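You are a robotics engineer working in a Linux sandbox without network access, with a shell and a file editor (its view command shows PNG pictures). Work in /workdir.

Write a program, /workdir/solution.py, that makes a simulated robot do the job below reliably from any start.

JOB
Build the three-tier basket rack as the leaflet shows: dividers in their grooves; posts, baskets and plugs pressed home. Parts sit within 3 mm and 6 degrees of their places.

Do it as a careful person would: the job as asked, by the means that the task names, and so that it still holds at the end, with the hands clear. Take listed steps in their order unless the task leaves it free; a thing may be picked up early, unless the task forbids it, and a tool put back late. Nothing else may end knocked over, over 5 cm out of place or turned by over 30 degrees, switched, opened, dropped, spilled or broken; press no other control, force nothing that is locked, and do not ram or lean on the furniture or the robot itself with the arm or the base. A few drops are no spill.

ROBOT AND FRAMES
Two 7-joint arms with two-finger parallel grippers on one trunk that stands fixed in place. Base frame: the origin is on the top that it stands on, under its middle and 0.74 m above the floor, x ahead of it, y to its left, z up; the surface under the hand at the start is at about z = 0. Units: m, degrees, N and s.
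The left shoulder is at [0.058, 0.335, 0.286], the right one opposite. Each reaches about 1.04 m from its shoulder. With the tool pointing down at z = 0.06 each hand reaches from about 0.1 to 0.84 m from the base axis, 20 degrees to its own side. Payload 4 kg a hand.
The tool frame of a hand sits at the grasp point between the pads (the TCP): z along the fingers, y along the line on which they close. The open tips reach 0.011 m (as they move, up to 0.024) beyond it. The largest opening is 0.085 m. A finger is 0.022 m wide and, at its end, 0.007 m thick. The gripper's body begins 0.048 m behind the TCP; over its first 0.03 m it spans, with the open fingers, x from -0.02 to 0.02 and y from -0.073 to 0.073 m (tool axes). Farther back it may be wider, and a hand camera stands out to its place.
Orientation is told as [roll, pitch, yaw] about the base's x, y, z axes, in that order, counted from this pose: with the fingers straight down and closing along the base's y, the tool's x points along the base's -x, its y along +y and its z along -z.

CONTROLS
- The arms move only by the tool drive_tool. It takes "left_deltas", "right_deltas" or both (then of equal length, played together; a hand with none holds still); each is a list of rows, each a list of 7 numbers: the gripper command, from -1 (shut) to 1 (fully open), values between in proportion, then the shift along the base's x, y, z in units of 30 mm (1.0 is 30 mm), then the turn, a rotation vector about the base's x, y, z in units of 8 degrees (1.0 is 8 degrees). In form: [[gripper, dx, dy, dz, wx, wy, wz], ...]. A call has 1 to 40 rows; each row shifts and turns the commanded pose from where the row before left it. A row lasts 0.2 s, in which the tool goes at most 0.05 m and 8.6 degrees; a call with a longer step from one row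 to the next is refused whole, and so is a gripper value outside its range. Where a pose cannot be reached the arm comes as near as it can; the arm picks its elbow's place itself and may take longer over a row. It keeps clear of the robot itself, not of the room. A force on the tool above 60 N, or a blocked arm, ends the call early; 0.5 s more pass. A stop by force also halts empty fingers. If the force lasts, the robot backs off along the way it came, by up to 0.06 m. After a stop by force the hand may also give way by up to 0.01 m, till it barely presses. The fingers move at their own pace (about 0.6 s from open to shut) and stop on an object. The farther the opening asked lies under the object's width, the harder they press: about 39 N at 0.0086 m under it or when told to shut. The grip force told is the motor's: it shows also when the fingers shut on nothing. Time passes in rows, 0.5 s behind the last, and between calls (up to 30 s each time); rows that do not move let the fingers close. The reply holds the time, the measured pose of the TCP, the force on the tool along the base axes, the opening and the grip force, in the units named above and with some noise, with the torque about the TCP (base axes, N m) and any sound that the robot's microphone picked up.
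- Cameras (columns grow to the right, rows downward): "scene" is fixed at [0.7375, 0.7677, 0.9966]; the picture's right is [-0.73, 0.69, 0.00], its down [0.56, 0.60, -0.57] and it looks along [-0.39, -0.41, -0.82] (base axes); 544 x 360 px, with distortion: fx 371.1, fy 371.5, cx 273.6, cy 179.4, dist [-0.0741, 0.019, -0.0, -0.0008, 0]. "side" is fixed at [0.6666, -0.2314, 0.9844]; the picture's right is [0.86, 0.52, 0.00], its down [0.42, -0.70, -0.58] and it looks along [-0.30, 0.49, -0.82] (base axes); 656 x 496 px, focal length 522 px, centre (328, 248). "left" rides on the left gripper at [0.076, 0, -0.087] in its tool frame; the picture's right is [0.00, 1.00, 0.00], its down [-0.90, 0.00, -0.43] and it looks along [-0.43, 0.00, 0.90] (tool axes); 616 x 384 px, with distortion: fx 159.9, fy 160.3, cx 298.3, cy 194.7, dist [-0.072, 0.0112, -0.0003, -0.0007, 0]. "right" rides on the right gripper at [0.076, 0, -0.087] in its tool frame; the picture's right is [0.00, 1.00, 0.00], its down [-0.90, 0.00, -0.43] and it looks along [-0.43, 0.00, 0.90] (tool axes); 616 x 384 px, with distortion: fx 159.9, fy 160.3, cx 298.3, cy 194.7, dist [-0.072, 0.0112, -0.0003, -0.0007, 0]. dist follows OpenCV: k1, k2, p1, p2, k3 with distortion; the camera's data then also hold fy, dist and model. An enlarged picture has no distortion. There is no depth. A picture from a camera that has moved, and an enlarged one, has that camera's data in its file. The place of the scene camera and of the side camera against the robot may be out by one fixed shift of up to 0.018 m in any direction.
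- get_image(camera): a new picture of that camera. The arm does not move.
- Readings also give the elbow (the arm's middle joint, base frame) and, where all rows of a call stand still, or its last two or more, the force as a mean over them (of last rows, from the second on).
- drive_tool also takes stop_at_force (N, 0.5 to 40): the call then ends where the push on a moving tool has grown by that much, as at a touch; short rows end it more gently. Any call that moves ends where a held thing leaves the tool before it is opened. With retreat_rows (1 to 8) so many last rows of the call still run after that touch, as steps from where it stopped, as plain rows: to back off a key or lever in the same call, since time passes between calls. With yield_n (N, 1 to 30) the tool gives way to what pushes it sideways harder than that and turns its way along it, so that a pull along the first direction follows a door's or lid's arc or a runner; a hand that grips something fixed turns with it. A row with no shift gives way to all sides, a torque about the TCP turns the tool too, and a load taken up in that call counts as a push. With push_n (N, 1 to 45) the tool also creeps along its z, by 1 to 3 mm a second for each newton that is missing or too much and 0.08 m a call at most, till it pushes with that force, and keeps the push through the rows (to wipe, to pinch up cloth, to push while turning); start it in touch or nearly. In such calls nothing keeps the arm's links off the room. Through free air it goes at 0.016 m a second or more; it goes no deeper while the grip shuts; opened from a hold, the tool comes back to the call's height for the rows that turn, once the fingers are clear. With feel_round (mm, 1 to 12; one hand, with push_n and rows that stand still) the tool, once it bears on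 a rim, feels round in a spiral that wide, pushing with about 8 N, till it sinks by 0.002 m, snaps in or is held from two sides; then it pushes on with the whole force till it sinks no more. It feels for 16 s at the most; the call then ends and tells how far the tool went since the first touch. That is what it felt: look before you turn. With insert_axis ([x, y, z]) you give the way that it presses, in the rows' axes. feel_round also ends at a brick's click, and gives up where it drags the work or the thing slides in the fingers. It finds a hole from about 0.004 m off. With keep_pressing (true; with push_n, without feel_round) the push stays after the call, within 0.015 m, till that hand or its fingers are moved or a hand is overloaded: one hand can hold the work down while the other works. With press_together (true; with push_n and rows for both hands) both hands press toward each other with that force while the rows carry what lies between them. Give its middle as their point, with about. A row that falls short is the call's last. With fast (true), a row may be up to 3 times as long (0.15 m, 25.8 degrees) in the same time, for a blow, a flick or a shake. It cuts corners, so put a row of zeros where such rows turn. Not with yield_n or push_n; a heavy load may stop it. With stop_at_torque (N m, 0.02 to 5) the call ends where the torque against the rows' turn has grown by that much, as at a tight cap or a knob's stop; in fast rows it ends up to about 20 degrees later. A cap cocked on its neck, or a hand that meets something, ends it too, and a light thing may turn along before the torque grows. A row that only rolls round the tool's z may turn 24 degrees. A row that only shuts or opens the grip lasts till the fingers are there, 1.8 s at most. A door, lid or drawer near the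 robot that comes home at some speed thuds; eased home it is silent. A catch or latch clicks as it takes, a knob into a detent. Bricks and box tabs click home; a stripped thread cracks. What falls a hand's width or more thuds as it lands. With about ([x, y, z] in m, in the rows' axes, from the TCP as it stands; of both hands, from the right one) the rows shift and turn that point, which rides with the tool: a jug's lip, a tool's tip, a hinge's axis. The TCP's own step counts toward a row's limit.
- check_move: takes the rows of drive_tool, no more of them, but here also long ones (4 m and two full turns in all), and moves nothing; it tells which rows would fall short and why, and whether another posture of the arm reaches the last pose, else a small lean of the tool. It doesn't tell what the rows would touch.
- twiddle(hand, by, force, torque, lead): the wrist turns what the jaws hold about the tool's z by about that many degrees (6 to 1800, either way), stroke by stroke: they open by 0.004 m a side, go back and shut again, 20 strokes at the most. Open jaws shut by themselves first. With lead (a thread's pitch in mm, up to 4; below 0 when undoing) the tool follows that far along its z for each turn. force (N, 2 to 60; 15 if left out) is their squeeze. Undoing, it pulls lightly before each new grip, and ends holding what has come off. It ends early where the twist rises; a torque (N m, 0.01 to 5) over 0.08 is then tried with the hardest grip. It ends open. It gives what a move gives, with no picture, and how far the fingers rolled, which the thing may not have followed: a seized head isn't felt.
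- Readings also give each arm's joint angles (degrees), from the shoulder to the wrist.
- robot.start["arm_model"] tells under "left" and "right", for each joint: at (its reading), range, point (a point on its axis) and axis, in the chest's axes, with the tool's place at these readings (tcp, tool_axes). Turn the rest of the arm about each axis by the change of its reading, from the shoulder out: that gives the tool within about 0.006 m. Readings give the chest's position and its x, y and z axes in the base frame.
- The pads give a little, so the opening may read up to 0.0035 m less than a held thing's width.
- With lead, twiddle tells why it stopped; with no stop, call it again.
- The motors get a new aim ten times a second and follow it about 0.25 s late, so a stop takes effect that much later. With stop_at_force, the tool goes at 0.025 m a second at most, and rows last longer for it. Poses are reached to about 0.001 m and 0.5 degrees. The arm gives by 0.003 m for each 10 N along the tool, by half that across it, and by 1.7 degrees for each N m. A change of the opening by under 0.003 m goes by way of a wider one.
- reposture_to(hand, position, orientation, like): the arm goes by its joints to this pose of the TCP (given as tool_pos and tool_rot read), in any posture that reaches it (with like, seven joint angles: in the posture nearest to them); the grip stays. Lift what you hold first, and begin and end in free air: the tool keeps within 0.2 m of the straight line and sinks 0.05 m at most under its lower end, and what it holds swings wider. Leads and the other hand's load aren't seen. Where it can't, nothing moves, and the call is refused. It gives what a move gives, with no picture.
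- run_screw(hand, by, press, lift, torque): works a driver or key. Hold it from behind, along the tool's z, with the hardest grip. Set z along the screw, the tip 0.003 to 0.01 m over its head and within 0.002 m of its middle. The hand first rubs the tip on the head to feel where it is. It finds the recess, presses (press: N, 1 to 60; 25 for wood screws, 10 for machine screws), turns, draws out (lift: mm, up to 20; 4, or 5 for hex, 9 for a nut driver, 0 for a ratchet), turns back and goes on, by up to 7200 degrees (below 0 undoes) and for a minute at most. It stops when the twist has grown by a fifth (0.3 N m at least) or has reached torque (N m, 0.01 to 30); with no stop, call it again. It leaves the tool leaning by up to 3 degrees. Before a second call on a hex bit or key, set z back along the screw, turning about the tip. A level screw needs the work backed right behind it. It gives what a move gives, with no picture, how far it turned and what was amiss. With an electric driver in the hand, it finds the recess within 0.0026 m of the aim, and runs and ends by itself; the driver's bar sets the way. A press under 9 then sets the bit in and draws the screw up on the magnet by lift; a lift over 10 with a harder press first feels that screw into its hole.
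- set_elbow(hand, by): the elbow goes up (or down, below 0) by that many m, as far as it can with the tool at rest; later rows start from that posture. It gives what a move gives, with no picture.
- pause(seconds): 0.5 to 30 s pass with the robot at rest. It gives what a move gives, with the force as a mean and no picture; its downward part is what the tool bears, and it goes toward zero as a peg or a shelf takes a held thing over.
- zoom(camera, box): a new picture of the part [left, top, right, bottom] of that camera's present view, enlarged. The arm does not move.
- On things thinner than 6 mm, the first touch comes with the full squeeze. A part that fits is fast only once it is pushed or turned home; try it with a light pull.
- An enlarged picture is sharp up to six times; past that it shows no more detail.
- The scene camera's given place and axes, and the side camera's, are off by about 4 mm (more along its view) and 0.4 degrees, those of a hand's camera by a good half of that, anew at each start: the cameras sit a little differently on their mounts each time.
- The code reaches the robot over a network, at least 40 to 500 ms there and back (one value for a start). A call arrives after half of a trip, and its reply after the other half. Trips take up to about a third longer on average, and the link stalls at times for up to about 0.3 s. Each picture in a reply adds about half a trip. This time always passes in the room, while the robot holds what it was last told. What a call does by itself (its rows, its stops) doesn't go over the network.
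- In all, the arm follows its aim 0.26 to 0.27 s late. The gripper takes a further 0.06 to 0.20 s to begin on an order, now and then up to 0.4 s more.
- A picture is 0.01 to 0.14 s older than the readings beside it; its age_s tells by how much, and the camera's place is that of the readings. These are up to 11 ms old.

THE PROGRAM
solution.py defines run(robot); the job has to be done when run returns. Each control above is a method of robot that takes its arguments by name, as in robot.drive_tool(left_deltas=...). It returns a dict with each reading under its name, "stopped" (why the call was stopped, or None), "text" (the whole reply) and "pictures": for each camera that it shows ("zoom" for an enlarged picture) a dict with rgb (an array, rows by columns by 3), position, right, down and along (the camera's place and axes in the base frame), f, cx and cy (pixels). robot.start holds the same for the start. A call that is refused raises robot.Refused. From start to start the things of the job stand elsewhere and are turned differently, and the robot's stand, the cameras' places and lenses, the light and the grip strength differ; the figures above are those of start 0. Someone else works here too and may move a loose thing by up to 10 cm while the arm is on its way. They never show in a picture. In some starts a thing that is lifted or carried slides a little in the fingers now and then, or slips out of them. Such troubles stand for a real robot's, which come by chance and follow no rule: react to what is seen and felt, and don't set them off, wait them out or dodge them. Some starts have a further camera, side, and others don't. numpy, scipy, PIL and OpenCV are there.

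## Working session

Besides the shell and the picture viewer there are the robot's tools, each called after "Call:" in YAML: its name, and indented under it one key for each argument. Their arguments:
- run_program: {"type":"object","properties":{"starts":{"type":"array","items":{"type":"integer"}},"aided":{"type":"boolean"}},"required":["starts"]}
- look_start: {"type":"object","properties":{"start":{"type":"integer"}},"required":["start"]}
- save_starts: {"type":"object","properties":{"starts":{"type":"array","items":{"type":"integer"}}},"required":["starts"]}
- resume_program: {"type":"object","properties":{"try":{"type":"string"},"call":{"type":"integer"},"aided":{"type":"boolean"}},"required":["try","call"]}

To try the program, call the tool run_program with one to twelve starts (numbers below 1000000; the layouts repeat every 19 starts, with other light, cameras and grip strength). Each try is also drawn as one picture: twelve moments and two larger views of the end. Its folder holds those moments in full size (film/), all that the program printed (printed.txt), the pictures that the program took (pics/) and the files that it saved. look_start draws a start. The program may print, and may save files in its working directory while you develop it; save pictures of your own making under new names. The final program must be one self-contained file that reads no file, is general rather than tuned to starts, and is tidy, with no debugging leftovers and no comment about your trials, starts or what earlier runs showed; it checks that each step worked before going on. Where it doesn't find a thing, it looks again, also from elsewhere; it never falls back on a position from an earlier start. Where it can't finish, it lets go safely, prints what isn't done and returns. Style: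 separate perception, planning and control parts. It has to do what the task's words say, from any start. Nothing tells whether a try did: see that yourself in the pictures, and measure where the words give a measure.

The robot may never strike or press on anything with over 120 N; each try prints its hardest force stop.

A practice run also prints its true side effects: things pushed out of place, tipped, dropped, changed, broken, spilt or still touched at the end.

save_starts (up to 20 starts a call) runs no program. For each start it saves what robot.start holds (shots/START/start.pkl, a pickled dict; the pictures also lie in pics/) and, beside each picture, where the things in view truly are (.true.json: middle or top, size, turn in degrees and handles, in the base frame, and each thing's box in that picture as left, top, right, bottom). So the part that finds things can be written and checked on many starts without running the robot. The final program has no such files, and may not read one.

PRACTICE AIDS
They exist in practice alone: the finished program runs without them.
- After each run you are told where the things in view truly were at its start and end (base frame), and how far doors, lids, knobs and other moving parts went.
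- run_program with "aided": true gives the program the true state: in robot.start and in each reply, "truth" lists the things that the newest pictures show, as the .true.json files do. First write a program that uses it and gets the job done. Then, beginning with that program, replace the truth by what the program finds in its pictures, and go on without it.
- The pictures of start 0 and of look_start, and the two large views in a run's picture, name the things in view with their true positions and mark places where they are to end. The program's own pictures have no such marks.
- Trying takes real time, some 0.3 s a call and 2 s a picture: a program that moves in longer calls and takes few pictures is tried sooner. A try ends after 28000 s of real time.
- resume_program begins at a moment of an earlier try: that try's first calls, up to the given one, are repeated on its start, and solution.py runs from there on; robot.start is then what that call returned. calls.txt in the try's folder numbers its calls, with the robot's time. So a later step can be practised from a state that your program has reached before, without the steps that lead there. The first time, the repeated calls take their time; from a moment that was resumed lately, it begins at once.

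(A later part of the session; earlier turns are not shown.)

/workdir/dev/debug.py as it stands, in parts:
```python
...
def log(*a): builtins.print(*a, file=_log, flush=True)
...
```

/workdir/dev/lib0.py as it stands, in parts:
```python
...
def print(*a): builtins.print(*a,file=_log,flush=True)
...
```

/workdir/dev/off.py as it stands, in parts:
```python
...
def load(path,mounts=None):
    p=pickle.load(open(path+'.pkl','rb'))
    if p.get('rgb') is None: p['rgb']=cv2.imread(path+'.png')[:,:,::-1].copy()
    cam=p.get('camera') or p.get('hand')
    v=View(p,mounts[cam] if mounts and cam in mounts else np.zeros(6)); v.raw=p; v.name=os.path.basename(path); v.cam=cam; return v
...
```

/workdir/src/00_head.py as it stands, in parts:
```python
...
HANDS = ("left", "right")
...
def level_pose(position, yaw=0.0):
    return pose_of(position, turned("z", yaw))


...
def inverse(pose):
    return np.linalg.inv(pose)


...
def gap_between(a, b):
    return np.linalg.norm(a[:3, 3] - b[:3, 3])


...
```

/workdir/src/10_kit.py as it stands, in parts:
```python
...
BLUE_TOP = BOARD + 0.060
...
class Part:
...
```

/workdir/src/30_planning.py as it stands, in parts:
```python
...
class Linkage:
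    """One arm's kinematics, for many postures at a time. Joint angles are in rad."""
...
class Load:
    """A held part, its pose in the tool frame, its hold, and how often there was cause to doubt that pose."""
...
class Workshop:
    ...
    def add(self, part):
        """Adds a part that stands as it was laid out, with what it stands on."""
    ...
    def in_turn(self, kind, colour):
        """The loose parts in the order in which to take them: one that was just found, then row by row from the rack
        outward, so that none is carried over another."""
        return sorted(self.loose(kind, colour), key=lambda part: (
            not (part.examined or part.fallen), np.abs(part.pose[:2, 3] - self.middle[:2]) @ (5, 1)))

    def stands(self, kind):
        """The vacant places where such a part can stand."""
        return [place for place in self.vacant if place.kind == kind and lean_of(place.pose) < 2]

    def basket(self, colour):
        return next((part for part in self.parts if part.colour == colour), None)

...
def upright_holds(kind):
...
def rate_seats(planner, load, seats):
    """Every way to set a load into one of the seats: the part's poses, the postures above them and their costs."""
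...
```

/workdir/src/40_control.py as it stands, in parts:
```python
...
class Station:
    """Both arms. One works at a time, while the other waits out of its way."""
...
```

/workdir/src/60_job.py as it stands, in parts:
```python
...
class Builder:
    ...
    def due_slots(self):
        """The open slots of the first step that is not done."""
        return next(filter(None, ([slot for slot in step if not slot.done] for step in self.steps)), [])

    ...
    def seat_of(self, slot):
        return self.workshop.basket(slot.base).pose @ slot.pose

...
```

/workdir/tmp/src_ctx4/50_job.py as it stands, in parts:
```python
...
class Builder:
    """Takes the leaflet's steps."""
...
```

View /workdir/tmp/m.png

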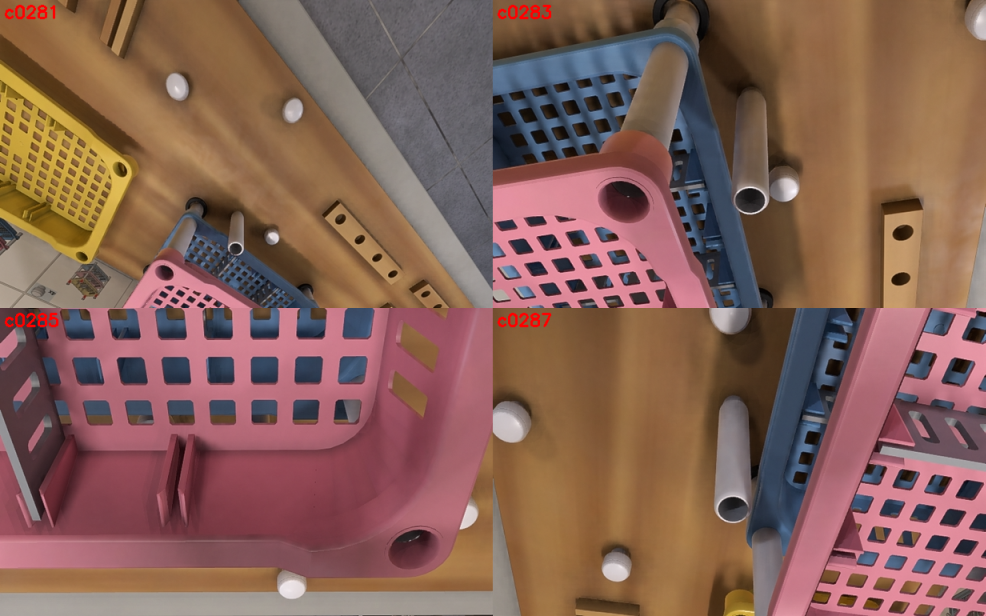

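```bash
cd /workdir && for s in 56 57 60; do echo == $s; grep -B11 "PRINT.*\(post\|plug\|divider\) did not go in" runs/022_start$s/log.txt | cut -c1-190 | sed 's/STOP:stopped.*/STOP/' | grep -v "zoom\|TRUE grey"; grep -A30 "PRINT.*\(post\|divider\) did not go in" runs/022_start$s/log.txt | grep "@entered\|@best\|@sight\|snap" | cut -c1-150| head -7; done
```

```text
== 56
      TRUE short post [0.282, 0.19, 0.29] yaw 134.0 tilt 0
  @best post 0.41 [281.3 191.6 342.9] [  0.3  -1.2 119.3] d=[ 0.3 -0.1  0.2] [-0.  -1.2  0. ] foot=[-1.2  2.3  0.3] (0.1s)
  @sight_basket pink 23 [218.3 301.8 177.4] [  0.2  -0.  -90.6] d=[-0.2  1.5  0. ] [ 0. -0. -0.] (0.1s)
  @bring seat [282.9 191.2 270.7] [ -0.1   0.1 119.4] (0.2s)
#256 t=585.5 l repos err=[ 0.3 -0.1  0.2] dq=0.3 -> [0.2839, 0.1898, 0.2682] [-0.2, -8.7, 119.4] F[-0.3, 0.1, 0.0] T[0.0, -0.05, 0.0] w=0.0163 
#257 t=586.8 l drive g=-1.00 d=[  0.   0. -27.] stop=4 -> [0.283, 0.1905, 0.26] [-0.2, -8.7, 119.4] F[-0.3, -0.3, 1.8] T[-0.01, 0.04, 0.01] w=0.0163 STOP
#258 t=588.6 l drive g=-1.00 d=[0. 0. 0.] push=14 -> [0.2844, 0.1901, 0.2596] [-0.2, -8.5, 119.4] F[-1.0, 1.1, 12.1] T[0.05, 0.05, -0.01] w=0.0163 
  @entered post False at [ 0.8  0.3 10.6]
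#259 t=589.8 l drive g=-1.00 d=[0.  0.  8.4] stop=8 -> [0.2824, 0.1901, 0.2627] [-0.2, -8.5, 119.4] F[-0.6, 1.0, -0.6] T[0.01, -0.01, 0.01] w=0.0163 
#260 t=591.6 l drive g=-1.00 d=[ 0.  0. 53.]  -> [0.282, 0.1909, 0.3155] [-0.1, -8.8, 119.3] F[0.4, 0.1, -0.7] T[-0.01, 0.0, 0.0] w=0.0163 
PRINT post on the pink basket: the post did not go in
  @best post 0.63 [283.3 189.5 343.8] [ -0.1   0.7 119.3] d=[-1.7  0.   0.9] [-0.   0.7  0. ] foot=[ 1.4 -2.6  0.9] (0.2s)
  @best post 0.43 [283.4 189.4 334. ] [ -0.1   0.6 119.3] d=[-1.8 -0.   1.1] [-0.   0.6  0. ] foot=[ 1.5 -2.6  1.1] (0.1s)
  @best post 0.38 [283.5 189.3 323.9] [ -0.1   0.6 119.3] d=[-2. -0.  1.] [-0.   0.6  0. ] foot=[ 1.5 -2.7  1. ] (0.1s)
  @sight_basket pink 24 [217.8 301.7 177.4] [  0.2  -0.  -90.5] d=[ 0.2 -0.6 -0. ] [ 0.  -0.   0.1] (0.1s)
      >> heard: snap
  @entered post True at [ 0.7 -0.8  0.6]
== 57
#53 t=174.3 l repos err=[-0.  -0.2  0.2] dq=0.1 -> [0.3823, 0.5494, 0.1819] [-0.1, -24.8, -180.0] F[0.6, 0.1, -0.2] T[0.0, -0.01, 0.0] w=0.0025 
#54 t=177.3 l repos err=[-0.9 -0.2  0.2] dq=0.7 -> [0.2175, 0.2586, 0.1476] [0.1, -24.7, 179.6] F[-0.9, 1.0, -0.4] T[0.01, -0.03, -0.01] w=0.0025 
  @sight_basket blue 104 [217.8 298.5  72.6] [-0.1 -0.1 89.9] d=[-0.3  0.3  0.1] [-0.1 -0.1 -0. ] (0.0s)
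  @bring seat [217.8 258.5  76.5] [ -0.1   0.1 179.9] (0.1s)
#56 t=179.4 l repos err=[-0.3  0.3  0.1] dq=0.3 -> [0.2178, 0.2588, 0.1475] [0.1, -24.7, 179.7] F[0.6, -0.2, 0.5] T[0.01, 0.01, 0.05] w=0.0025 
#57 t=182.8 l drive g=-1.00 d=[  0.   0. -80.] stop=4 -> [0.2185, 0.258, 0.1108] [0.1, -24.7, 179.7] F[0.7, 0.5, 0.1] T[0.02, -0.01, 0.01] w=0.0025 STOP
  @entered divider False at [ 0.4 -0.5 35.4]
#58 t=185.9 l drive g=-1.00 d=[ 0.   0.  36.6] stop=8 -> [0.2178, 0.2582, 0.148] [-0.2, -25.0, 179.8] F[0.8, 0.3, -1.3] T[0.0, 0.05, -0.03] w=0.0025 
#59 t=187.1 l drive g=-1.00 d=[0. 0. 0.]  -> [0.2178, 0.2582, 0.1478] [-0.2, -25.0, 179.8] F[-0.2, 0.2, -0.3] T[-0.01, -0.01, 0.01] w=0.0025 
PRINT divider on the blue basket: the divider did not go in
--
      TRUE short post [0.283, 0.188, 0.185] yaw 119.0 tilt 0
  @best post 0.73 [283.6 187.6 238.4] [ -0.    0.4 104.7] d=[-0.9 -0.1  0.4] [-0.   0.3  0. ] foot=[ 0.4 -1.3  0.4] (0.1s)
  @sight_basket blue 26 [219.5 297.5  72.6] [-0.1 -0.1 89.9] d=[-0.3 -1.7  0. ] [0.  0.  0.1] (0.0s)
  @bring seat [285.1 187.3 165.7] [ -0.2  -0.  104.9] (0.2s)
#96 t=281.1 l repos err=[ 0.4 -0.2 -0.3] dq=0.5 -> [0.2855, 0.187, 0.1632] [0.0, -10.0, 104.6] F[0.1, 0.5, 0.1] T[-0.01, 0.01, -0.02] w=0.0162 
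#97 t=283.0 l drive g=-1.00 d=[  0.   0. -27.] stop=4 -> [0.2859, 0.1868, 0.1557] [0.0, -9.9, 105.1] F[-0.1, 0.3, 0.7] T[-0.01, 0.0, 0.02] w=0.0162 STOP
#98 t=285.4 l drive g=-1.00 d=[0. 0. 0.] push=14 -> [0.2857, 0.1871, 0.1552] [-0.2, -9.8, 105.1] F[-0.3, 1.4, 13.5] T[-0.01, -0.02, 0.02] w=0.0162 
  @entered post False at [ 0.5 -0.  10.7]
#99 t=287.0 l drive g=-1.00 d=[0.  0.  8.3] stop=8 -> [0.2853, 0.1873, 0.1587] [-0.2, -9.8, 105.1] F[0.9, -0.7, -0.1] T[0.0, -0.02, 0.03] w=0.0162 
#100 t=289.2 l drive g=-1.00 d=[ 0.  0. 53.]  -> [0.2843, 0.1868, 0.2113] [-0.2, -9.7, 105.1] F[0.2, 0.6, 0.1] T[0.01, -0.02, 0.0] w=0.0162 
PRINT post on the blue basket: the post did not go in
  @best divider 0.51 [217.5 258.2 148.1] [ -0.2  -0.  179.7] d=[-0.1  0.  -0.9] [-0. -0.  0.] foot=[ 0.  -0.  -0.9] (0.2s)
  @best divider 0.41 [217.2 258.4 146.8] [ -0.2   1.3 179.7] d=[ 0.3 -0.2  7.8] [-0.   1.3 -0. ] foot=[0.8 0.2 7.8] (0.1s)
  @best divider 0.09 [219.7 258.3 130.7] [ -0.2   0.2 179.7] d=[-2.3 -0.1  1.7] [-0.   0.2 -0. ] foot=[2.5 0.1 1.7] (0.1s)
  @sight_basket blue 105 [217.7 298.4  72.7] [-0.1 -0.1 89.9] d=[-0.1  0.2  0.1] [-0.1 -0.  -0. ] (0.0s)
  @entered divider True at [-0.2  0.1 -1.7]
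  @best divider 0.36 [219.1 258.4  76.1] [  0.7   0.4 179.6] d=[-1.6 -0.  -0.5] [ 0.8  0.3 -0.3] foot=[ 1.8 -0.7 -0.5] (0.2s)
  @best post 0.58 [285.3 188.7 235.8] [ -0.2   0.1 105.1] d=[ 1. -0. -2.] [-0.  -0.1  0. ] foot=[-0.3  1.1 -2. ] (0.1s)
== 60
      TRUE short post [0.285, 0.19, 0.185] yaw 120.0 tilt 0
  @best post 0.52 [285.3 191.1 237.9] [ -0.2   0.4 105.4] d=[-0.4 -0.6  0.4] [-0.1  0.4  0. ] foot=[ 1.1 -0.9  0.4] (0.1s)
  @sight_basket blue 31 [218.5 299.7  72.1] [-0.1 -0.  90.5] d=[-0.7 -0.   0. ] [ 0. -0.  0.] (0.0s)
  @bring seat [285.3 190.3 165.2] [ -0.1   0.  105.5] (0.2s)
#119 t=303.3 l repos err=[ 0.3 -0.1  0.2] dq=0.1 -> [0.2858, 0.1896, 0.1632] [-0.1, -10.0, 105.3] F[-0.3, -0.1, 0.0] T[-0.01, 0.0, 0.02] w=0.0163 
#120 t=304.6 l drive g=-1.00 d=[  0.   0. -27.] stop=4 -> [0.2866, 0.1893, 0.1555] [-0.1, -10.0, 105.3] F[-1.4, -0.5, 0.7] T[-0.01, -0.03, -0.03] w=0.0163 STOP
#121 t=306.4 l drive g=-1.00 d=[0. 0. 0.] push=14 -> [0.2872, 0.1887, 0.155] [-0.2, -10.0, 105.3] F[-1.8, 0.8, 13.7] T[0.03, 0.05, -0.05] w=0.0163 
  @entered post False at [ 1.7 -1.1 11. ]
#122 t=307.3 l drive g=-1.00 d=[0. 0. 8.] stop=8 -> [0.2879, 0.1897, 0.1565] [-0.1, -10.0, 105.3] F[-0.5, 1.2, 0.8] T[-0.02, 0.0, 0.04] w=0.0163 
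#123 t=309.1 l drive g=-1.00 d=[ 0.  0. 53.]  -> [0.2869, 0.1902, 0.2114] [-0.1, -10.0, 105.3] F[0.8, 0.0, 0.0] T[0.01, -0.04, 0.01] w=0.0163 
PRINT post on the blue basket: the post did not go in
--
#388 t=894.0 l repos err=[-0.4 -0.1  0.1] dq=0.6 -> [0.2857, 0.4106, 0.3588] [-0.2, 0.1, 75.2] F[0.1, -0.7, 0.4] T[0.01, 0.0, 0.01] w=0.0201 
      TRUE domed plug [0.286, 0.41, 0.334] yaw -68.0 tilt 2
  @sight_basket yellow 84 [221.1 300.5 282.6] [  0.1  -0.1 -90. ] d=[-0.6  1.1  0.1] [-0.  0.  0.] (0.0s)
  @bring seat [287.1 410.6 295. ] [-0.2  0.1 75. ] (0.2s)
#390 t=895.3 l repos err=[-0.1  0.3 -0.3] dq=0.2 -> [0.2871, 0.4116, 0.326] [-0.2, 0.0, 75.2] F[0.0, 0.4, -0.7] T[-0.02, 0.01, 0.02] w=0.0201 
#391 t=896.7 l drive g=-1.00 d=[  0.    0.  -25.5] stop=4 -> [0.2875, 0.4114, 0.3184] [-0.2, 0.0, 75.3] F[0.1, 0.3, 1.3] T[-0.01, 0.02, 0.02] w=0.0201 STOP
#392 t=898.5 l drive g=-1.00 d=[0. 0. 0.] push=14 -> [0.2892, 0.4123, 0.3178] [-0.6, -0.2, 75.2] F[0.5, -0.6, 13.7] T[-0.01, -0.01, 0.0] w=0.0201 
  @entered plug False at [2.1 1.  9. ]
#393 t=899.6 l drive g=-1.00 d=[0.  0.  8.5] stop=8 -> [0.2869, 0.4116, 0.3203] [-0.2, 0.3, 75.2] F[0.5, -0.2, -0.9] T[-0.01, 0.0, -0.04] w=0.0201 
#394 t=901.0 l drive g=-1.00 d=[ 0.   0.  32.5]  -> [0.2892, 0.4121, 0.3523] [-0.3, 0.3, 75.2] F[0.1, 0.0, -0.4] T[0.04, 0.0, -0.02] w=0.0201 
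PRINT plug on the yellow basket: the plug did not go in
  @best post 0.59 [286.1 190.  236.8] [ -0.2  -0.2 105.3] d=[-0.4 -0.4 -0.7] [-0.1 -0.2  0. ] foot=[ 0.6  0.1 -0.7] (0.1s)
  @best post 0.44 [286.2 189.9 230.2] [ -0.2  -0.6 105.3] d=[-0.6 -0.6  2.7] [-0.1 -0.6  0. ] foot=[0.6 0.6 2.7] (0.1s)
  @best post 0.35 [286.2 190.1 217.7] [ -0.2  -0.4 105.3] d=[-0.4 -0.5  0.2] [-0.1 -0.4  0. ] foot=[0.6 0.5 0.2] (0.1s)
  @sight_basket blue 30 [218.5 299.7  72.1] [-0.1 -0.  90.5] d=[-0.1  0.   0. ] [ 0. -0.  0.] (0.0s)
      >> heard: snap
  @entered post True at [ 0.2 -1.3 -0.1]
```

```bash
cd /workdir && f() { awk -v a=$2 -v b=$3 '/^#[0-9]+/{n=substr($1,2)+0} n>=a && n<=b' runs/022_start$1/log.txt | sed 's/STOP:stopped.*/STOP/; s/ T\[[^]]*\]//' | cut -c1-170; }; dev/ev runs/022_start50; dev/ev runs/022_start51;  f 50 283 325 | grep -v "zoom\|TRUE grey\|TRUE domed\|repos err"
```

```text
110: post: the post slipped from the fingers
120: @find post [470.4 507.9 21.5] [180. 90. -71.4] (4.8s)
124: post: the post was missed: the fingers met something
134: @find post [470.5 507.8 21.3] [ 0. 90. 108.7] (5.0s)
134: @choose_grasp ===== post [0.4705 0.5078 0.0213] left hold 2.00 passing=True cost 2.55 (1.0s)
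140: @plan_offer [388.8 -41.1 247. ] [-157.7 51.6 106.2] (0.5s)
339: yellow basket: the yellow basket did not go in
348: yellow basket: the yellow basket did not go in
450: The rack is built.
134: post: the post slipped from the fingers
142: @find post [324. 337.9 22.3] [180. 89.9 -57.9] (4.5s)
142: @choose_grasp ===== post [0.324 0.3379 0.0223] left hold 2.00 passing=True cost 3.01 (0.4s)
148: @plan_offer [390.9 50.2 256.7] [-157.7 51.6 106.2] (0.5s)
241: pink basket: the pink basket did not go in
248: pink basket: the pink basket cannot be brought to its place by the right hand
252: @find pink basket [180.4 -24. 60. ] [ 0. 0. 79.2] (0.6s)
477: plug: the plug slipped from the fingers
485: @find plug [381.8 353.1 35.6] [ 0. 0. -2.8] (6.5s)
499: The rack is built.
      TRUE pink basket [0.269, 0.299, 0.153] yaw -90.0 tilt 0
      TRUE short post [0.203, 0.189, 0.218] yaw 127.0 tilt 0
      TRUE short post [0.203, 0.409, 0.113] yaw -135.0 tilt 0
      TRUE short post [0.335, 0.409, 0.113] yaw 119.0 tilt 0
  @search post 0.82@[464, -58, 67] (0.1s)
  @search post  (0.0s)
  @confirm True [464.3 -58.1 119.7] [0. 0. 0.] (0.1s)
#286 t=676.2 l drive g=-0.27 d=[  0.3   0.1 -71.7] stop=6 -> [0.4637, -0.0577, 0.0989] [0.1, -10.0, 74.9] F[0.0, 0.3, 0.0] w=0.0312 
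#287 t=677.3 l drive g=-1.00 d=[0. 0. 0.]  -> [0.4642, -0.0579, 0.099] [0.0, -10.0, 74.9] F[0.2, -0.3, 0.0] w=0.0165 
#288 t=681.6 l drive g=-1.00 d=[ 0.  0. 72.] stop=12 -> [0.464, -0.0579, 0.1711] [0.0, -10.0, 74.9] F[0.4, 0.4, -0.3] w=0.0165 
      TRUE short post [0.337, 0.408, 0.29] yaw 134.0 tilt 0
  @best post 0.71 [335.8 408.5 342.2] [ -0.1   0.1 119.5] d=[ 0.   0.3 -0.2] [ 0.  -0.1 -0. ] foot=[-0.5  0.  -0.2] (0.1s)
  @sight_basket pink 65 [267.1 299.8 177.2] [  0.1  -0.1 -90.6] d=[-0.7 -2.4  0. ] [ 0. -0.  0.] (0.0s)
  @bring seat [334.1 409.2 270.2] [ -0.1   0.1 119.4] (0.3s)
#295 t=691.1 l drive g=-1.00 d=[  0.   0. -27.] stop=4 -> [0.3346, 0.4096, 0.2555] [0.0, -9.9, 119.5] F[-0.3, 0.2, -1.1] w=0.0165 STOP
#296 t=693.0 l drive g=-1.00 d=[0. 0. 0.] push=14 -> [0.3349, 0.4097, 0.2493] [-0.3, -10.0, 119.5] F[-1.1, 1.6, 13.9] w=0.0165 
      >> heard: snap
  @entered post True at [ 0.8  0.3 -0.2]
#297 t=694.8 l drive g=-0.27 d=[0. 0. 0.]  -> [0.3346, 0.4097, 0.2494] [-0.2, -10.0, 119.5] F[-0.5, -0.2, 0.5] w=0.0312 
#298 t=697.1 l drive g=-0.27 d=[ 0.  0. 72.]  -> [0.3335, 0.4087, 0.3159] [-0.2, -9.9, 119.5] F[0.3, 0.1, 0.1] w=0.0312 
  @choose_grasp ===== post [ 0.4652 -0.1057  0.1195] left hold 0.16 passing=False cost 1.80 (0.9s)
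      TRUE short post [0.335, 0.409, 0.218] yaw 134.0 tilt 0
  @search post 0.79@[465, -104, 67] (0.1s)
  @search post  (0.0s)
  @confirm True [ 465.1 -104.3  119.6] [0. 0. 0.] (0.1s)
#303 t=708.2 l drive g=-0.27 d=[  0.   -0.3 -72. ] stop=6 -> [0.4651, -0.1048, 0.0981] [0.1, -9.9, 15.1] F[-0.1, -0.9, -0.3] w=0.0312 
#304 t=709.5 l drive g=-1.00 d=[0. 0. 0.]  -> [0.4652, -0.1046, 0.0992] [0.0, -9.9, 15.1] F[0.1, -0.1, 0.5] w=0.0164 
#305 t=713.8 l drive g=-1.00 d=[ 0.  0. 72.] stop=12 -> [0.4652, -0.1042, 0.171] [0.0, -9.9, 15.1] F[0.3, 1.1, 0.0] w=0.0164 
      TRUE short post [0.203, 0.41, 0.289] yaw -151.0 tilt 0
  @best post 0.53 [201.8 410.4 342.2] [ -0.    0.  134.1] d=[0.2 0.1 0.2] [-0.  -0.4 -0. ] foot=[-0.7  0.6  0.1] (0.1s)
  @sight_basket pink 64 [267.4 299.5 177.3] [  0.1  -0.1 -90.6] d=[0.3 0.3 0. ] [-0. -0.  0.] (0.0s)
  @bring seat [202.3 410.3 270. ] [ -0.    0.1 134.4] (0.6s)
#313 t=730.8 l drive g=-1.00 d=[  0.   0. -27.] stop=4 -> [0.2028, 0.41, 0.2558] [-0.1, -10.0, 134.2] F[0.9, -0.7, -0.7] w=0.0164 STOP
#314 t=732.7 l drive g=-1.00 d=[0. 0. 0.] push=14 -> [0.2028, 0.4102, 0.2499] [-0.2, -10.2, 134.2] F[-1.3, 0.3, 14.3] w=0.0164 
      >> heard: snap
  @entered post True at [ 0.5 -0.2  0.3]
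#315 t=734.3 l drive g=-0.27 d=[0. 0. 0.]  -> [0.2027, 0.4102, 0.25] [-0.1, -10.1, 134.2] F[-0.3, -1.0, -0.1] w=0.0314 
#316 t=736.6 l drive g=-0.27 d=[ 0.  0. 72.]  -> [0.202, 0.4095, 0.3174] [-0.1, -10.0, 134.2] F[0.3, -0.8, 0.5] w=0.0314 
  @choose_grasp ===== yellow basket [0.2708 0.6056 0.06  ] left hold 0.00 passing=False cost 1.07 (0.8s)
      TRUE short post [0.203, 0.41, 0.218] yaw -151.0 tilt 0
  @sight_basket pink 43 [269.5 300.6 177.3] [  0.1  -0.1 -90.7] d=[-1.1  2.1 -0. ] [ 0.  -0.  -0.1] (0.0s)
  @best post 0.69 [204.8 412.1 270. ] [  0.1  -0.2 -90.7] d=[-0.6  0.2  0. ] [-0.1 -0.1  0. ] foot=[0.1 0.3 0. ] (0.1s)
  @best post 0.71 [336.8 410.3 270.3] [  0.1  -0.1 -90.7] d=[-0.3  0.2  0. ] [-0.  -0.1  0. ] foot=[0.2 0.2 0. ] (0.1s)
  @best post 0.65 [202.4 191.8 270.3] [ -0.    0.  -90.7] d=[-0.3  0.4 -0. ] [-0.2  0.1 -0. ] foot=[ 0.2  0.5 -0. ] (0.1s)
  @best post 0.70 [334.3 189.8 270.6] [ -0.1   0.1 -90.7] d=[ 0.2  0.3 -0. ] [-0.2  0.2 -0. ] foot=[-0.1  0.3 -0. ] (0.1s)
  @measure_posts [0.2 0.6 0. ] [0.2 0.3 0. ] [ 0.4  0.3 -0. ] [ 0.3 -0.2 -0. ] (0.9s)
  @check_tier [ -0.3   0.3 105. ] [ 0.  0. -0.] (1.0s)
#323 t=765.5 l drive g=0.05 d=[0. 0. 0.]  -> [0.37, 0.6801, 0.36] [0.1, 0.0, -140.2] F[0.6, -1.0, 0.2] w=0.0443 
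  @sight_basket yellow 102 [268.3 606.1  59.9] [-0.1  0.4 89.5] d=[ 0.4  2.5 -0.1] [-0.1  0.4 -0.1] (0.0s)
  @rim_agrees True (0.0s)
  @confirm True [268.3 606.1  60. ] [ 0.   0.  89.5] (0.1s)
```

```bash
cd /workdir && cat > dev/f <<'EOF'
#!/bin/bash
# dev/f RUN FROM TO : compact log
awk -v a=$2 -v b=$3 '/^#[0-9]+/{n=substr($1,2)+0} n>=a && n<=b' /workdir/runs/*$1/log.txt | sed 's/STOP:stopped.*/STOP/; s/ T\[[^]]*\]//; s/  */ /g' | grep -v "zoom\|repos err\|d=\[0. 0. 0.\] ->" | cut -c1-170
EOF
chmod +x dev/f; dev/f 022_start50 326 362 | grep -v "TRUE grey\|TRUE domed"; echo; dev/f 022_start51 222 250 | grep -v "TRUE grey\|TRUE domed"
```

```text
#327 t=778.4 l drive g=0.05 d=[ -0.2 0.3 -64.7] stop=6 -> [0.3341, 0.6053, 0.0492] [0.2, 0.1, 89.3] F[0.7, 0.1, -0.2] w=0.0443 
#329 t=783.9 l drive g=-1.00 d=[ 0. 0. 65.] stop=12 -> [0.3341, 0.6057, 0.1153] [0.0, 0.0, 89.3] F[-0.4, -0.7, -0.7] w=0.0243 
 TRUE yellow basket [0.271, 0.3, 0.323] yaw 90.0 tilt 1
 @sight_basket yellow 83 [269.5 301.5 346.3] [ 1.4 -0.2 -90.9] d=[-1.2 -0. -1.5] [ 1.4 -0.2 -0.2] (0.0s)
 @bring seat [269.6 301. 282.3] [ 0.1 -0.1 -90.7] (0.7s)
#334 t=794.0 l drive g=-1.00 d=[0. 0. 0.] push=3 -> [0.3357, 0.2993, 0.2825] [1.3, -0.3, 89.3] F[0.1, -0.3, -1.5] w=0.0243 
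#335 t=797.3 l drive g=-1.00 d=[0. 0. 0.] push=3 -> [0.3359, 0.299, 0.2777] [1.3, -0.6, 89.4] F[-0.7, 0.4, 1.2] w=0.0243 
#336 t=800.6 l drive g=-1.00 d=[0. 0. 0.] push=3 -> [0.3358, 0.2994, 0.2755] [1.3, 0.2, 89.5] F[1.1, -0.6, 2.1] w=0.0243 
 TRUE yellow basket [0.27, 0.3, 0.261] yaw 90.0 tilt 2
 @sight_basket yellow 81 [269.6 300.7 285.2] [ 0.6 1.5 -90.9] d=[ 0.4 -0.4 -0.3] [ 0.5 1.8 -0.2] (0.0s)
 @entered basket False at [ 0.1 -0.3 2.9]
#338 t=802.5 l drive g=-1.00 d=[ 0. 0. 13.8] stop=8 -> [0.3358, 0.2997, 0.2879] [1.4, -0.2, 89.5] F[0.4, 0.1, -1.0] w=0.0243 
#339 t=804.3 l drive g=-1.00 d=[ 0. 0. 48.] -> [0.3353, 0.2996, 0.3363] [1.4, -0.2, 89.5] F[0.8, 0.0, -1.3] w=0.0243 
PRINT yellow basket on the pink basket: the yellow basket did not go in
 @sight_basket yellow 82 [269.2 300.5 346.9] [ 0. 0.2 -90.5] d=[ 0.3 -0. -0.7] [-0.1 0. -0. ] (0.0s)
 @bring seat [269.6 301. 282.3] [ 0.1 -0.1 -90.7] (0.1s)
#343 t=809.0 l drive g=-1.00 d=[0. 0. 0.] push=3 -> [0.336, 0.3001, 0.2829] [1.6, 1.9, 89.9] F[-0.5, 0.4, -1.6] w=0.0243 
#344 t=812.3 l drive g=-1.00 d=[0. 0. 0.] push=3 -> [0.3359, 0.2996, 0.2785] [1.6, 2.2, 89.9] F[0.6, -0.3, 1.3] w=0.0243 
#345 t=815.6 l drive g=-1.00 d=[0. 0. 0.] push=3 -> [0.3363, 0.3004, 0.2756] [1.8, 1.6, 89.7] F[0.5, -0.3, 0.9] w=0.0243 
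 @sight_basket yellow 80 [270.4 302. 285.8] [ -0.2 -2. -90.7] d=[-0.6 0.2 0.6] [-0.2 -2.1 0. ] (0.0s)
 @entered basket False at [0.9 1. 3.6]
#347 t=817.5 l drive g=-1.00 d=[ 0. 0. 14.2] stop=8 -> [0.3358, 0.3006, 0.2885] [1.7, 1.7, 89.7] F[-0.3, -0.1, -0.5] w=0.0243 
#348 t=819.2 l drive g=-1.00 d=[ 0. 0. 48.] -> [0.3356, 0.3001, 0.3372] [1.7, 1.7, 89.7] F[0.0, 0.6, -0.4] w=0.0243 
PRINT yellow basket on the pink basket: the yellow basket did not go in
 TRUE yellow basket [0.27, 0.299, 0.324] yaw 90.0 tilt 0
 @sight_basket yellow 82 [269.7 301.1 347.3] [ 0.2 -0.3 -90.8] d=[-0.2 -0. -0.3] [ 0.2 -0. -0.1] (0.0s)
 @bring seat [269.6 301. 282.3] [ 0.1 -0.1 -90.7] (0.1s)
#352 t=824.0 l drive g=-1.00 d=[0. 0. 0.] push=3 -> [0.3359, 0.2996, 0.283] [1.7, -0.5, 89.7] F[0.5, -0.1, 0.0] w=0.0243 
#353 t=827.3 l drive g=-1.00 d=[0. 0. 0.] push=3 -> [0.3356, 0.2993, 0.2729] [1.9, -0.3, 89.7] F[-0.9, -1.3, 2.8] w=0.0243 
 TRUE yellow basket [0.27, 0.299, 0.259] yaw 90.0 tilt 0
 @sight_basket yellow 82 [269.8 300.3 283.3] [ 0. -0.1 -90.8] d=[0.4 0.1 0.4] [ 0.1 0. -0. ] (0.0s)
 @entered basket True at [ 0.3 -0.7 1. ]
#356 t=830.9 l drive g=0.05 d=[ 0. 0. 65.] -> [0.3353, 0.3, 0.3376] [1.8, -0.3, 89.7] F[0.7, 0.9, -0.1] w=0.0445 
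 @sight_basket yellow 107 [268.5 299.7 284.4] [ -0.2 0.2 -90.8] d=[ 1.3 -1. 2.1] [-0.3 0.2 -0.1] (0.0s)
 @inspect basket off [1.9 2.9] (0.2s)

 @sight_basket pink 98 [181.4 -22.3 59.8] [-0.2 -0.2 79. ] d=[-1.4 1.2 -0.2] [-0.2 -0.2 -0.1] (0.0s)
 @rim_agrees True (0.0s)
 @confirm True [181.4 -22.3 60. ] [ 0. 0. 79.] (0.1s)
#227 t=571.4 r drive g=0.05 d=[ -0.3 -0.1 -64.7] stop=6 -> [0.247, -0.0358, 0.0503] [0.0, 0.1, 79.3] F[-0.5, 0.2, -0.3] w=0.0443 
#230 t=577.8 r drive g=-1.00 d=[ 0. 0. 65.] stop=12 -> [0.2471, -0.0345, 0.1144] [-0.2, 0.0, 78.9] F[0.2, 0.4, -0.9] w=0.0242 
 TRUE pink basket [0.219, 0.3, 0.217] yaw 90.0 tilt 1
 @sight_basket pink 76 [217.4 300.9 241.3] [ 1.1 0.4 -90.4] d=[-0.2 -0. -1.6] [ 1.2 0.3 -0. ] (0.0s)
 @bring seat [217.6 300.5 177.6] [ 0.1 0. -90.5] (0.2s)
#236 t=588.8 r drive g=-1.00 d=[0. 0. 0.] push=3 -> [0.2835, 0.3003, 0.1773] [1.2, 0.2, 89.6] F[-0.4, -0.3, -0.8] w=0.0242 
#237 t=592.1 r drive g=-1.00 d=[0. 0. 0.] push=3 -> [0.2843, 0.2998, 0.1739] [1.2, -0.1, 89.7] F[1.2, 0.5, 1.0] w=0.0242 
#238 t=595.4 r drive g=-1.00 d=[0. 0. 0.] push=3 -> [0.284, 0.2993, 0.1715] [1.3, 0.6, 89.7] F[-0.8, -0.3, 0.9] w=0.0242 
 TRUE pink basket [0.219, 0.299, 0.157] yaw 90.0 tilt 2
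 TRUE short post [0.285, 0.409, 0.113] yaw -136.0 tilt 1
 @sight_basket pink 79 [217.4 299.7 180.5] [ 0.8 1.8 -90.4] d=[ 0.3 -0.7 -0.3] [ 1. 2. -0.] (0.0s)
 @entered basket False at [-0.2 -0.8 3. ]
#240 t=597.3 r drive g=-1.00 d=[ 0. 0. 13.9] stop=8 -> [0.2845, 0.2993, 0.1859] [0.9, 0.3, 89.7] F[0.7, 0.0, -1.5] w=0.0242 
#241 t=599.1 r drive g=-1.00 d=[ 0. 0. 48.] -> [0.2827, 0.3001, 0.233] [0.9, 0.4, 89.7] F[0.1, 0.1, -1.3] w=0.0242 
PRINT pink basket on the blue basket: the pink basket did not go in
#246 t=609.8 r drive g=-1.00 d=[ 0. 0. -25.] stop=4 -> [0.2462, -0.0354, 0.0505] [2.0, 2.2, 79.4] F[-0.3, -0.1, 0.3] w=0.0242 STOP
#248 t=613.1 r drive g=0.05 d=[ 0. 0. 65.] -> [0.2468, -0.0344, 0.1152] [2.0, 2.2, 78.9] F[-0.7, 0.7, 0.4] w=0.0444 
PRINT pink basket on the blue basket: the pink basket cannot be brought to its place by the right hand
 @sight_basket pink 117 [181.6 -23.8 61.4] [-0.3 0.1 79.3] d=[ 6.3 -4.2 1.4] [-0.3 0.1 2.7] (0.0s)
 @sight_basket pink 117 [181.6 -23.8 61.4] [-0.3 0.1 79.3] d=[ 17.4 -15.2 1.4] [-0.3 0.1 -3.6] (0.0s)
 @sight_basket pink 117 [181.6 -23.8 61.4] [-0.3 0.1 79.3] d=[ 7.8 -0.7 13.4] [-0.3 0.1 0.4] (0.0s)
 @sight_basket pink 117 [181.6 -23.8 61.4] [-0.3 0.1 79.3] d=[ 17.3 -14.9 13.4] [-0.3 0.1 -5.1] (0.0s)
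 @rim_agrees False (0.0s)
 @rim_agrees False (0.0s)
 @rim_agrees False (0.0s)
 @rim_agrees False (0.0s)
```

```bash
cd /workdir && dev/ev runs/022_start52; dev/f 022_start52 304 345 | grep -v "TRUE domed" | head -70
```

```text
304: yellow basket: the yellow basket slipped from the fingers
306: @find yellow basket [228.4 616.4 60. ] [ 0. 0. 89.6] (0.3s)
321: yellow basket: a part under it is no longer home
337: yellow basket: a part under it is no longer home
353: yellow basket: a part under it is no longer home
369: yellow basket: a part under it is no longer home
385: yellow basket: a part under it is no longer home
401: yellow basket: a part under it is no longer home
417: yellow basket: a part under it is no longer home
468: divider: the divider slipped from the fingers
478: @find divider [384.2 684.8 63.1] [ 0. 0. -0.4] (10.8s)
554: The rack is built.
PRINT yellow basket on the pink basket: the yellow basket slipped from the fingers
 TRUE yellow basket [0.229, 0.615, 0.036] yaw 90.0 tilt 0
 @sight_basket yellow 114 [228.4 616.4 61.7] [-0.6 -0. 89.6] d=[ 0.9 -0.2 1.7] [-0.6 -0. 0.1] (0.0s)
 @sight_basket yellow 114 [228.4 616.4 61.7] [-0.6 -0. 89.6] d=[ 1.4 -1.1 1.7] [-0.6 -0. 0.4] (0.0s)
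 @sight_basket yellow 114 [228.4 616.4 61.7] [-0.6 -0. 89.6] d=[-0.5 -0.1 13.7] [-0.6 -0. -0.3] (0.0s)
 @sight_basket yellow 114 [228.4 616.4 61.7] [-0.6 -0. 89.6] d=[-0.9 1. 13.7] [-0.6 -0. -0.5] (0.0s)
 @rim_agrees True (0.0s)
 @rim_agrees True (0.0s)
 @rim_agrees True (0.0s)
 @rim_agrees True (0.0s)
 @find yellow basket [228.4 616.4 60. ] [ 0. 0. 89.6] (0.3s)
 @choose_grasp ===== yellow basket [0.2284 0.6164 0.06 ] left hold 0.00 passing=False cost 1.03 (0.3s)
 @sight_basket pink None (0.0s)
 @best post 0.60 [154.5 411.9 270.6] [ -0.6 -0.6 -90.9] d=[-2. 2.5 -0. ] [-0.7 -0.5 0. ] foot=[1.3 1. 0. ] (0.1s)
 @best post 0.66 [286.7 407.7 270.9] [ -0.7 -0.2 -90.9] d=[-0. 2.8 0. ] [-0.8 -0.1 0. ] foot=[ 1.3 -0.2 0. ] (0.1s)
 @best post 0.39 [148.5 189.9 270.9] [ 0.1 -0.1 -90.9] d=[ 0.1 0.2 -0. ] [-0. -0. 0.] foot=[ 0.2 -0.1 -0. ] (0.1s)
 @best post 0.64 [149.3 189.4 270.1] [ 0. 0.9 -90.9] d=[ 0.5 1. -0.8] [-0.1 0.9 -0. ] foot=[ 0.9 1.2 -0.8] (0.1s)
 @inspect post off [1.5 0.8] (0.2s)
 @best post 0.69 [281.5 186.9 271.1] [ -0.2 0.2 -90.9] d=[0.8 1.2 0. ] [-0.3 0.3 -0. ] foot=[ 0.7 -0.3 0. ] (0.1s)
 @measure_posts [ 2.6 1.9 -0. ] [ 2.8 -0. 0. ] [ 1. -0.6 -0.8] [ 1.2 -0.8 0. ] (0.7s)
 @best divider 0.46 [217.4 300.1 181.4] [ 0.2 -0.1 -1.3] d=[ 1.1 1.4 -0.5] [ 0.3 -0. -0.4] foot=[ 1.2 1.6 -0.5] (0.1s)
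 @pin_down divider 0.43 [217.2 299.8 181.7] [ 3.4 -1. -0.9] mid [217.6 301.2 157.2] lean 3 from [216. 299. 157.] lean 0 (1.8s)
 @inspect None (2.2s)
PRINT yellow basket on the pink basket: a part under it is no longer home
 @best divider 0.38 [216.9 299.5 182. ] [ 1.2 -0.5 178.8] d=[-0.6 -0.7 0.2] [ 1.1 -0.6 -0.2] foot=[ 0. -0.2 0.2] (0.1s)
 @inspect divider off [0.8 0.8] (0.2s)
 @choose_grasp ===== yellow basket [0.2284 0.6164 0.06 ] left hold 0.00 passing=False cost 1.25 (0.4s)
 @sight_basket pink None (0.0s)
 @best post 0.50 [154.3 411.6 270.6] [ -0.5 -0.5 -90.9] d=[-1.7 2.4 -0. ] [-0.6 -0.5 0. ] foot=[1.3 0.8 0. ] (0.1s)
 @best post 0.68 [285.9 408.4 270.9] [ -0.5 -0.3 -90.9] d=[-0.7 2. 0. ] [-0.6 -0.3 0. ] foot=[0.9 0.2 0. ] (0.1s)
 @best post 0.38 [147.9 190.6 270.9] [ 0.2 -0.2 -90.9] d=[-0.6 -0.4 -0. ] [ 0.1 -0.2 -0. ] foot=[-0.3 0.3 -0. ] (0.1s)
 @best post 0.64 [149.5 189.3 269.9] [ 0.1 0.8 -90.9] d=[ 0.7 1.2 -1. ] [-0. 0.9 -0. ] foot=[ 1.1 0.9 -1. ] (0.1s)
 @inspect post off [1.5 1. ] (0.2s)
 @best post 0.67 [280.9 187.7 271.1] [ -0. -0. -90.9] d=[0. 0.6 0. ] [-0.1 0. -0. ] foot=[ 0.4 -0. 0. ] (0.1s)
 @measure_posts [ 2.4 1.6 -0. ] [2. 0.7 0. ] [ 1.2 -0.7 -1. ] [ 0.6 -0.1 0. ] (0.6s)
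 @best divider 0.47 [217.5 300.6 181.4] [ 0.2 0. -1.4] d=[ 1.2 1.9 -0.5] [ 0.2 0.2 -0.5] foot=[ 1.1 2.1 -0.5] (0.1s)
 @pin_down divider 0.43 [217.6 301.3 183. ] [ 0.1 -0.1 -1.4] mid [217.7 301.4 158.5] lean 0 from [216. 299. 157.] lean 0 (1.6s)
 @inspect None (2.1s)
PRINT yellow basket on the pink basket: a part under it is no longer home
 @best divider 0.38 [216.8 299.2 182.2] [ 1.1 -0.6 178.9] d=[-0.5 -0.5 0.4] [ 1. -0.7 -0.2] foot=[-0.1 -0.4 0.4] (0.1s)
 @inspect divider off [0.6 1.1] (0.2s)
 @choose_grasp ===== yellow basket [0.2284 0.6164 0.06 ] left hold 0.00 passing=False cost 1.25 (0.4s)
 @sight_basket pink None (0.0s)
 @best post 0.50 [154.3 411.6 270.6] [ -0.5 -0.5 -90.9] d=[-1.7 2.4 -0. ] [-0.6 -0.5 0. ] foot=[1.3 0.8 0. ] (0.1s)
 @best post 0.66 [286. 408.6 270.9] [ -0.5 -0.4 -90.9] d=[-0.8 2.1 0. ] [-0.7 -0.3 0. ] foot=[0.8 0.3 0. ] (0.1s)
 @best post 0.39 [147.8 190.6 270.9] [ 0.2 -0.2 -90.9] d=[-0.7 -0.5 -0. ] [ 0.1 -0.2 -0. ] foot=[-0.3 0.4 -0. ] (0.1s)
 @best post 0.62 [149.2 189.3 269.9] [ 0.1 0.8 -90.9] d=[ 0.6 0.9 -1. ] [-0. 0.9 -0. ] foot=[ 0.9 1. -0.9] (0.1s)
 @inspect post off [1.3 1. ] (0.2s)
 @best post 0.72 [281. 187.8 271.1] [ -0. -0. -90.9] d=[0. 0.7 0. ] [-0.1 0. -0. ] foot=[0.4 0. 0. ] (0.1s)
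 @measure_posts [ 2.4 1.7 -0. ] [2.1 0.8 0. ] [ 0.9 -0.6 -1. ] [ 0.7 -0. 0. ] (0.6s)
 @best divider 0.46 [217.5 300.6 181.3] [ 0.2 -0.1 -1.3] d=[ 1.2 1.9 -0.6] [ 0.3 -0. -0.4] foot=[ 1.3 2.1 -0.6] (0.1s)
```

```bash
cd /workdir && cat > dev/plan.py <<'EOF'
"""offline planning helpers"""
exec(open('/workdir/dev/off.py').read())
class _R:
    class Refused(Exception): pass
    def __init__(s,n): s.start=pickle.load(open(f'/workdir/shots/{n}/start.pkl','rb'))
def world(path):
    """builder with the workshop as it was at a picture"""
    p=pickle.load(open(path+'.pkl','rb')); n=int(os.path.dirname(path).split('start')[-1])%19
    B=Builder(_R(n)); W=B.workshop
    for k,c,f,P in p['parts']:
        if c=='blue': W.add(Part(k,P,c,f))
        elif k not in ('ground','leg'): W.parts.append(Part(k,P,c,f))
    B.station.link.readings.update({k:v for k,v in p['readings'].items() if k!='truth'})
    for x in W.parts:
        if 'holder' in x.kind and not any(y.kind==x.kind[:-7] and gap_between(x.pose,y.pose)<0.01 for y in W.parts): W.vacant.append(Part(x.kind[:-7],x.pose))
    for s in B.slots:
        b=W.basket(s.base)
        if b and b.fitted:
            s.part=next((x for x in W.parts if x.fitted and x.kind==s.kind and gap_between(x.pose,B.seat_of(s))<0.01),None); s.done=s.part is not None
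    return B
def stage(n_done,dx=0.0,pink=((0.2,-0.02),85)):
    """a made-up workshop with so many slots done"""
    B=Builder(_R(12 if dx else 0)); W=B.workshop
    W.add(Part('basket',level_pose((0.218+dx,0.3,BLUE_TOP),90),'blue',True)); W.add(Part('basket',level_pose((pink[0][0]+dx,pink[0][1],0.06),pink[1]),'pink')); W.add(Part('basket',level_pose((0.218+dx,0.605,0.06),90),'yellow'))
    for x in (.35,.415):
        for y in (-.105,-.059,-.013,.033): W.add(Part('post',level_pose((x+dx,y,0.1195))))
    for y in (.55,.595,.64,.685): W.add(Part('divider',level_pose((.385+dx,y,.061))))
    for p in [(0.35,-0.19,0.023),(0.488,-0.151,0.023),(0.485,0.18,0.023),(0.49,0.437,0.023)]: W.add(Part('plug',level_pose(np.add(p,(dx,0,0)))))
    for i,s in enumerate(B.slots[:n_done+1]):
        x=W.in_turn(s.kind,s.colour)[0]; W.vacant.append(Part(x.kind,x.pose))
        if i==n_done: W.parts.remove(x)
        else: x.pose,x.fitted,s.part,s.done=B.seat_of(s),True,x,True
    for h in HANDS:
        P=Station.PARKED[h]; B.station.link.readings.update({h+'_tool_pos':P[:3,3],h+'_tool_rot':[0,0,-140],h+'_joint angles':np.degrees(B.station.parked[h])})
    return B
def seats(B): return [B.seat_of(s) for s in B.due_slots]
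EOF
cat > tmp/t.py <<'EOF'
exec(open('/workdir/dev/plan.py').read())
print(np.degrees(Linkage(_R(0).start,'left').limits).round())
for dx in (0,0.05):
  for n in range(18):
    B=stage(n,dx); s=B.due_slots[0]; out=[]
    for h in HANDS:
        pl=B.station.arms[h].planner; part=Part(s.kind,np.eye(4))
        c=np.array([rate_seats(pl,Load(part,inverse(H.pose),H),seats(B))[2].reshape(len(seats(B)),-1).min(1)+H.cost for H in upright_holds(s.kind)]).min(0)
        st=[p.pose for p in B.workshop.stands(s.kind)]
        c2=np.array([rate_seats(pl,Load(part,inverse(H.pose),H),st)[2].reshape(len(st),-1).min(1)+H.cost for H in upright_holds(s.kind)]).min(0)
        out.append(f'{h} {c.round(1)} stands {c2.min().round(1)}')
    print(dx,n,s.name,*out)
EOF
OMP_NUM_THREADS=1 python tmp/t.py
```

```text
[[-175.  175.]
 [-126.  126.]
 [-175.  175.]
 [   2.  145.]
 [-175.  175.]
 [-117.  117.]
 [-175.  175.]]
0 0 divider on the blue basket left [1.3 1.3] stands 0.4 right [0.  1.8] stands inf
0 1 divider on the blue basket left [1.3] stands 0.0 right [1.8] stands inf
0 2 post on the blue basket left [0.2 0.8 0.2 1.2] stands 0.4 right [0.2 0.2 0.8 1.5] stands 0.4
0 3 post on the blue basket left [0.8 0.2 1.2] stands 0.2 right [0.2 0.8 1.5] stands 0.2
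0 4 post on the blue basket left [0.2 1.2] stands 0.2 right [0.8 1.5] stands 0.2
0 5 post on the blue basket left [1.2] stands 0.2 right [1.5] stands 0.2
0 6 pink basket on the blue basket left [0.5] stands 0.0 right [0.2] stands 0.0
0 7 divider on the pink basket left [0.8] stands 0.0 right [0.] stands inf
0 8 post on the pink basket left [0.2 0.2 0.2 0.2] stands 0.2 right [0.2 0.2 1.  inf] stands 0.2
0 9 post on the pink basket left [0.2 0.2 0.2] stands 0.2 right [0.2 1.  inf] stands 0.2
0 10 post on the pink basket left [0.2 0.2] stands 0.2 right [ 1. inf] stands 0.2
0 11 post on the pink basket left [0.2] stands 0.2 right [inf] stands 0.2
0 12 yellow basket on the pink basket left [0.] stands 0.0 right [4.4] stands 0.0
0 13 divider on the yellow basket left [0.] stands 0.0 right [inf] stands inf
0 14 plug on the yellow basket left [0. 0. 0. 0.] stands 0.1 right [0.  0.3 2.7 inf] stands 0.1
0 15 plug on the yellow basket left [0. 0. 0.] stands 0.1 right [0.3 2.7 inf] stands 0.0
0 16 plug on the yellow basket left [0. 0.] stands 0.1 right [2.7 inf] stands 0.0
0 17 plug on the yellow basket left [0.] stands 0.1 right [inf] stands 0.0
0.05 0 divider on the blue basket left [0.8 0.8] stands 0.4 right [0.  1.5] stands inf
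0.05 1 divider on the blue basket left [0.8] stands 0.1 right [1.5] stands inf
0.05 2 post on the blue basket left [0.2 0.5 0.2 0.8] stands 0.4 right [0.2 0.2 0.8 0.7] stands 0.4
0.05 3 post on the blue basket left [0.5 0.2 0.8] stands 0.2 right [0.2 0.8 0.7] stands 0.2
0.05 4 post on the blue basket left [0.2 0.8] stands 0.2 right [0.8 0.7] stands 0.2
0.05 5 post on the blue basket left [0.8] stands 0.2 right [0.7] stands 0.2
0.05 6 pink basket on the blue basket left [0.1] stands 0.0 right [0.8] stands 0.0
0.05 7 divider on the pink basket left [0.5] stands 0.1 right [0.4] stands inf
0.05 8 post on the pink basket left [0.2 0.2 0.2 0.2] stands 0.2 right [0.2 0.2 1.  1.6] stands 0.2
0.05 9 post on the pink basket left [0.2 0.2 0.2] stands 0.2 right [0.2 1.  1.6] stands 0.2
0.05 10 post on the pink basket left [0.2 0.2] stands 0.2 right [1.  1.6] stands 0.2
0.05 11 post on the pink basket left [0.2] stands 0.2 right [1.6] stands 0.2
0.05 12 yellow basket on the pink basket left [0.1] stands 0.0 right [1.5] stands 0.0
0.05 13 divider on the yellow basket left [0.2] stands 0.1 right [inf] stands inf
0.05 14 plug on the yellow basket left [0.  0.2 0.1 0.1] stands 0.0 right [0.1 0.  2.7 3.8] stands 0.0
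0.05 15 plug on the yellow basket left [0.2 0.1 0.1] stands 0.0 right [0.  2.7 3.8] stands 0.0
0.05 16 plug on the yellow basket left [0.1 0.1] stands 0.0 right [2.7 3.8] stands 0.0
0.05 17 plug on the yellow basket left [0.1] stands 0.0 right [3.8] stands 0.0
```

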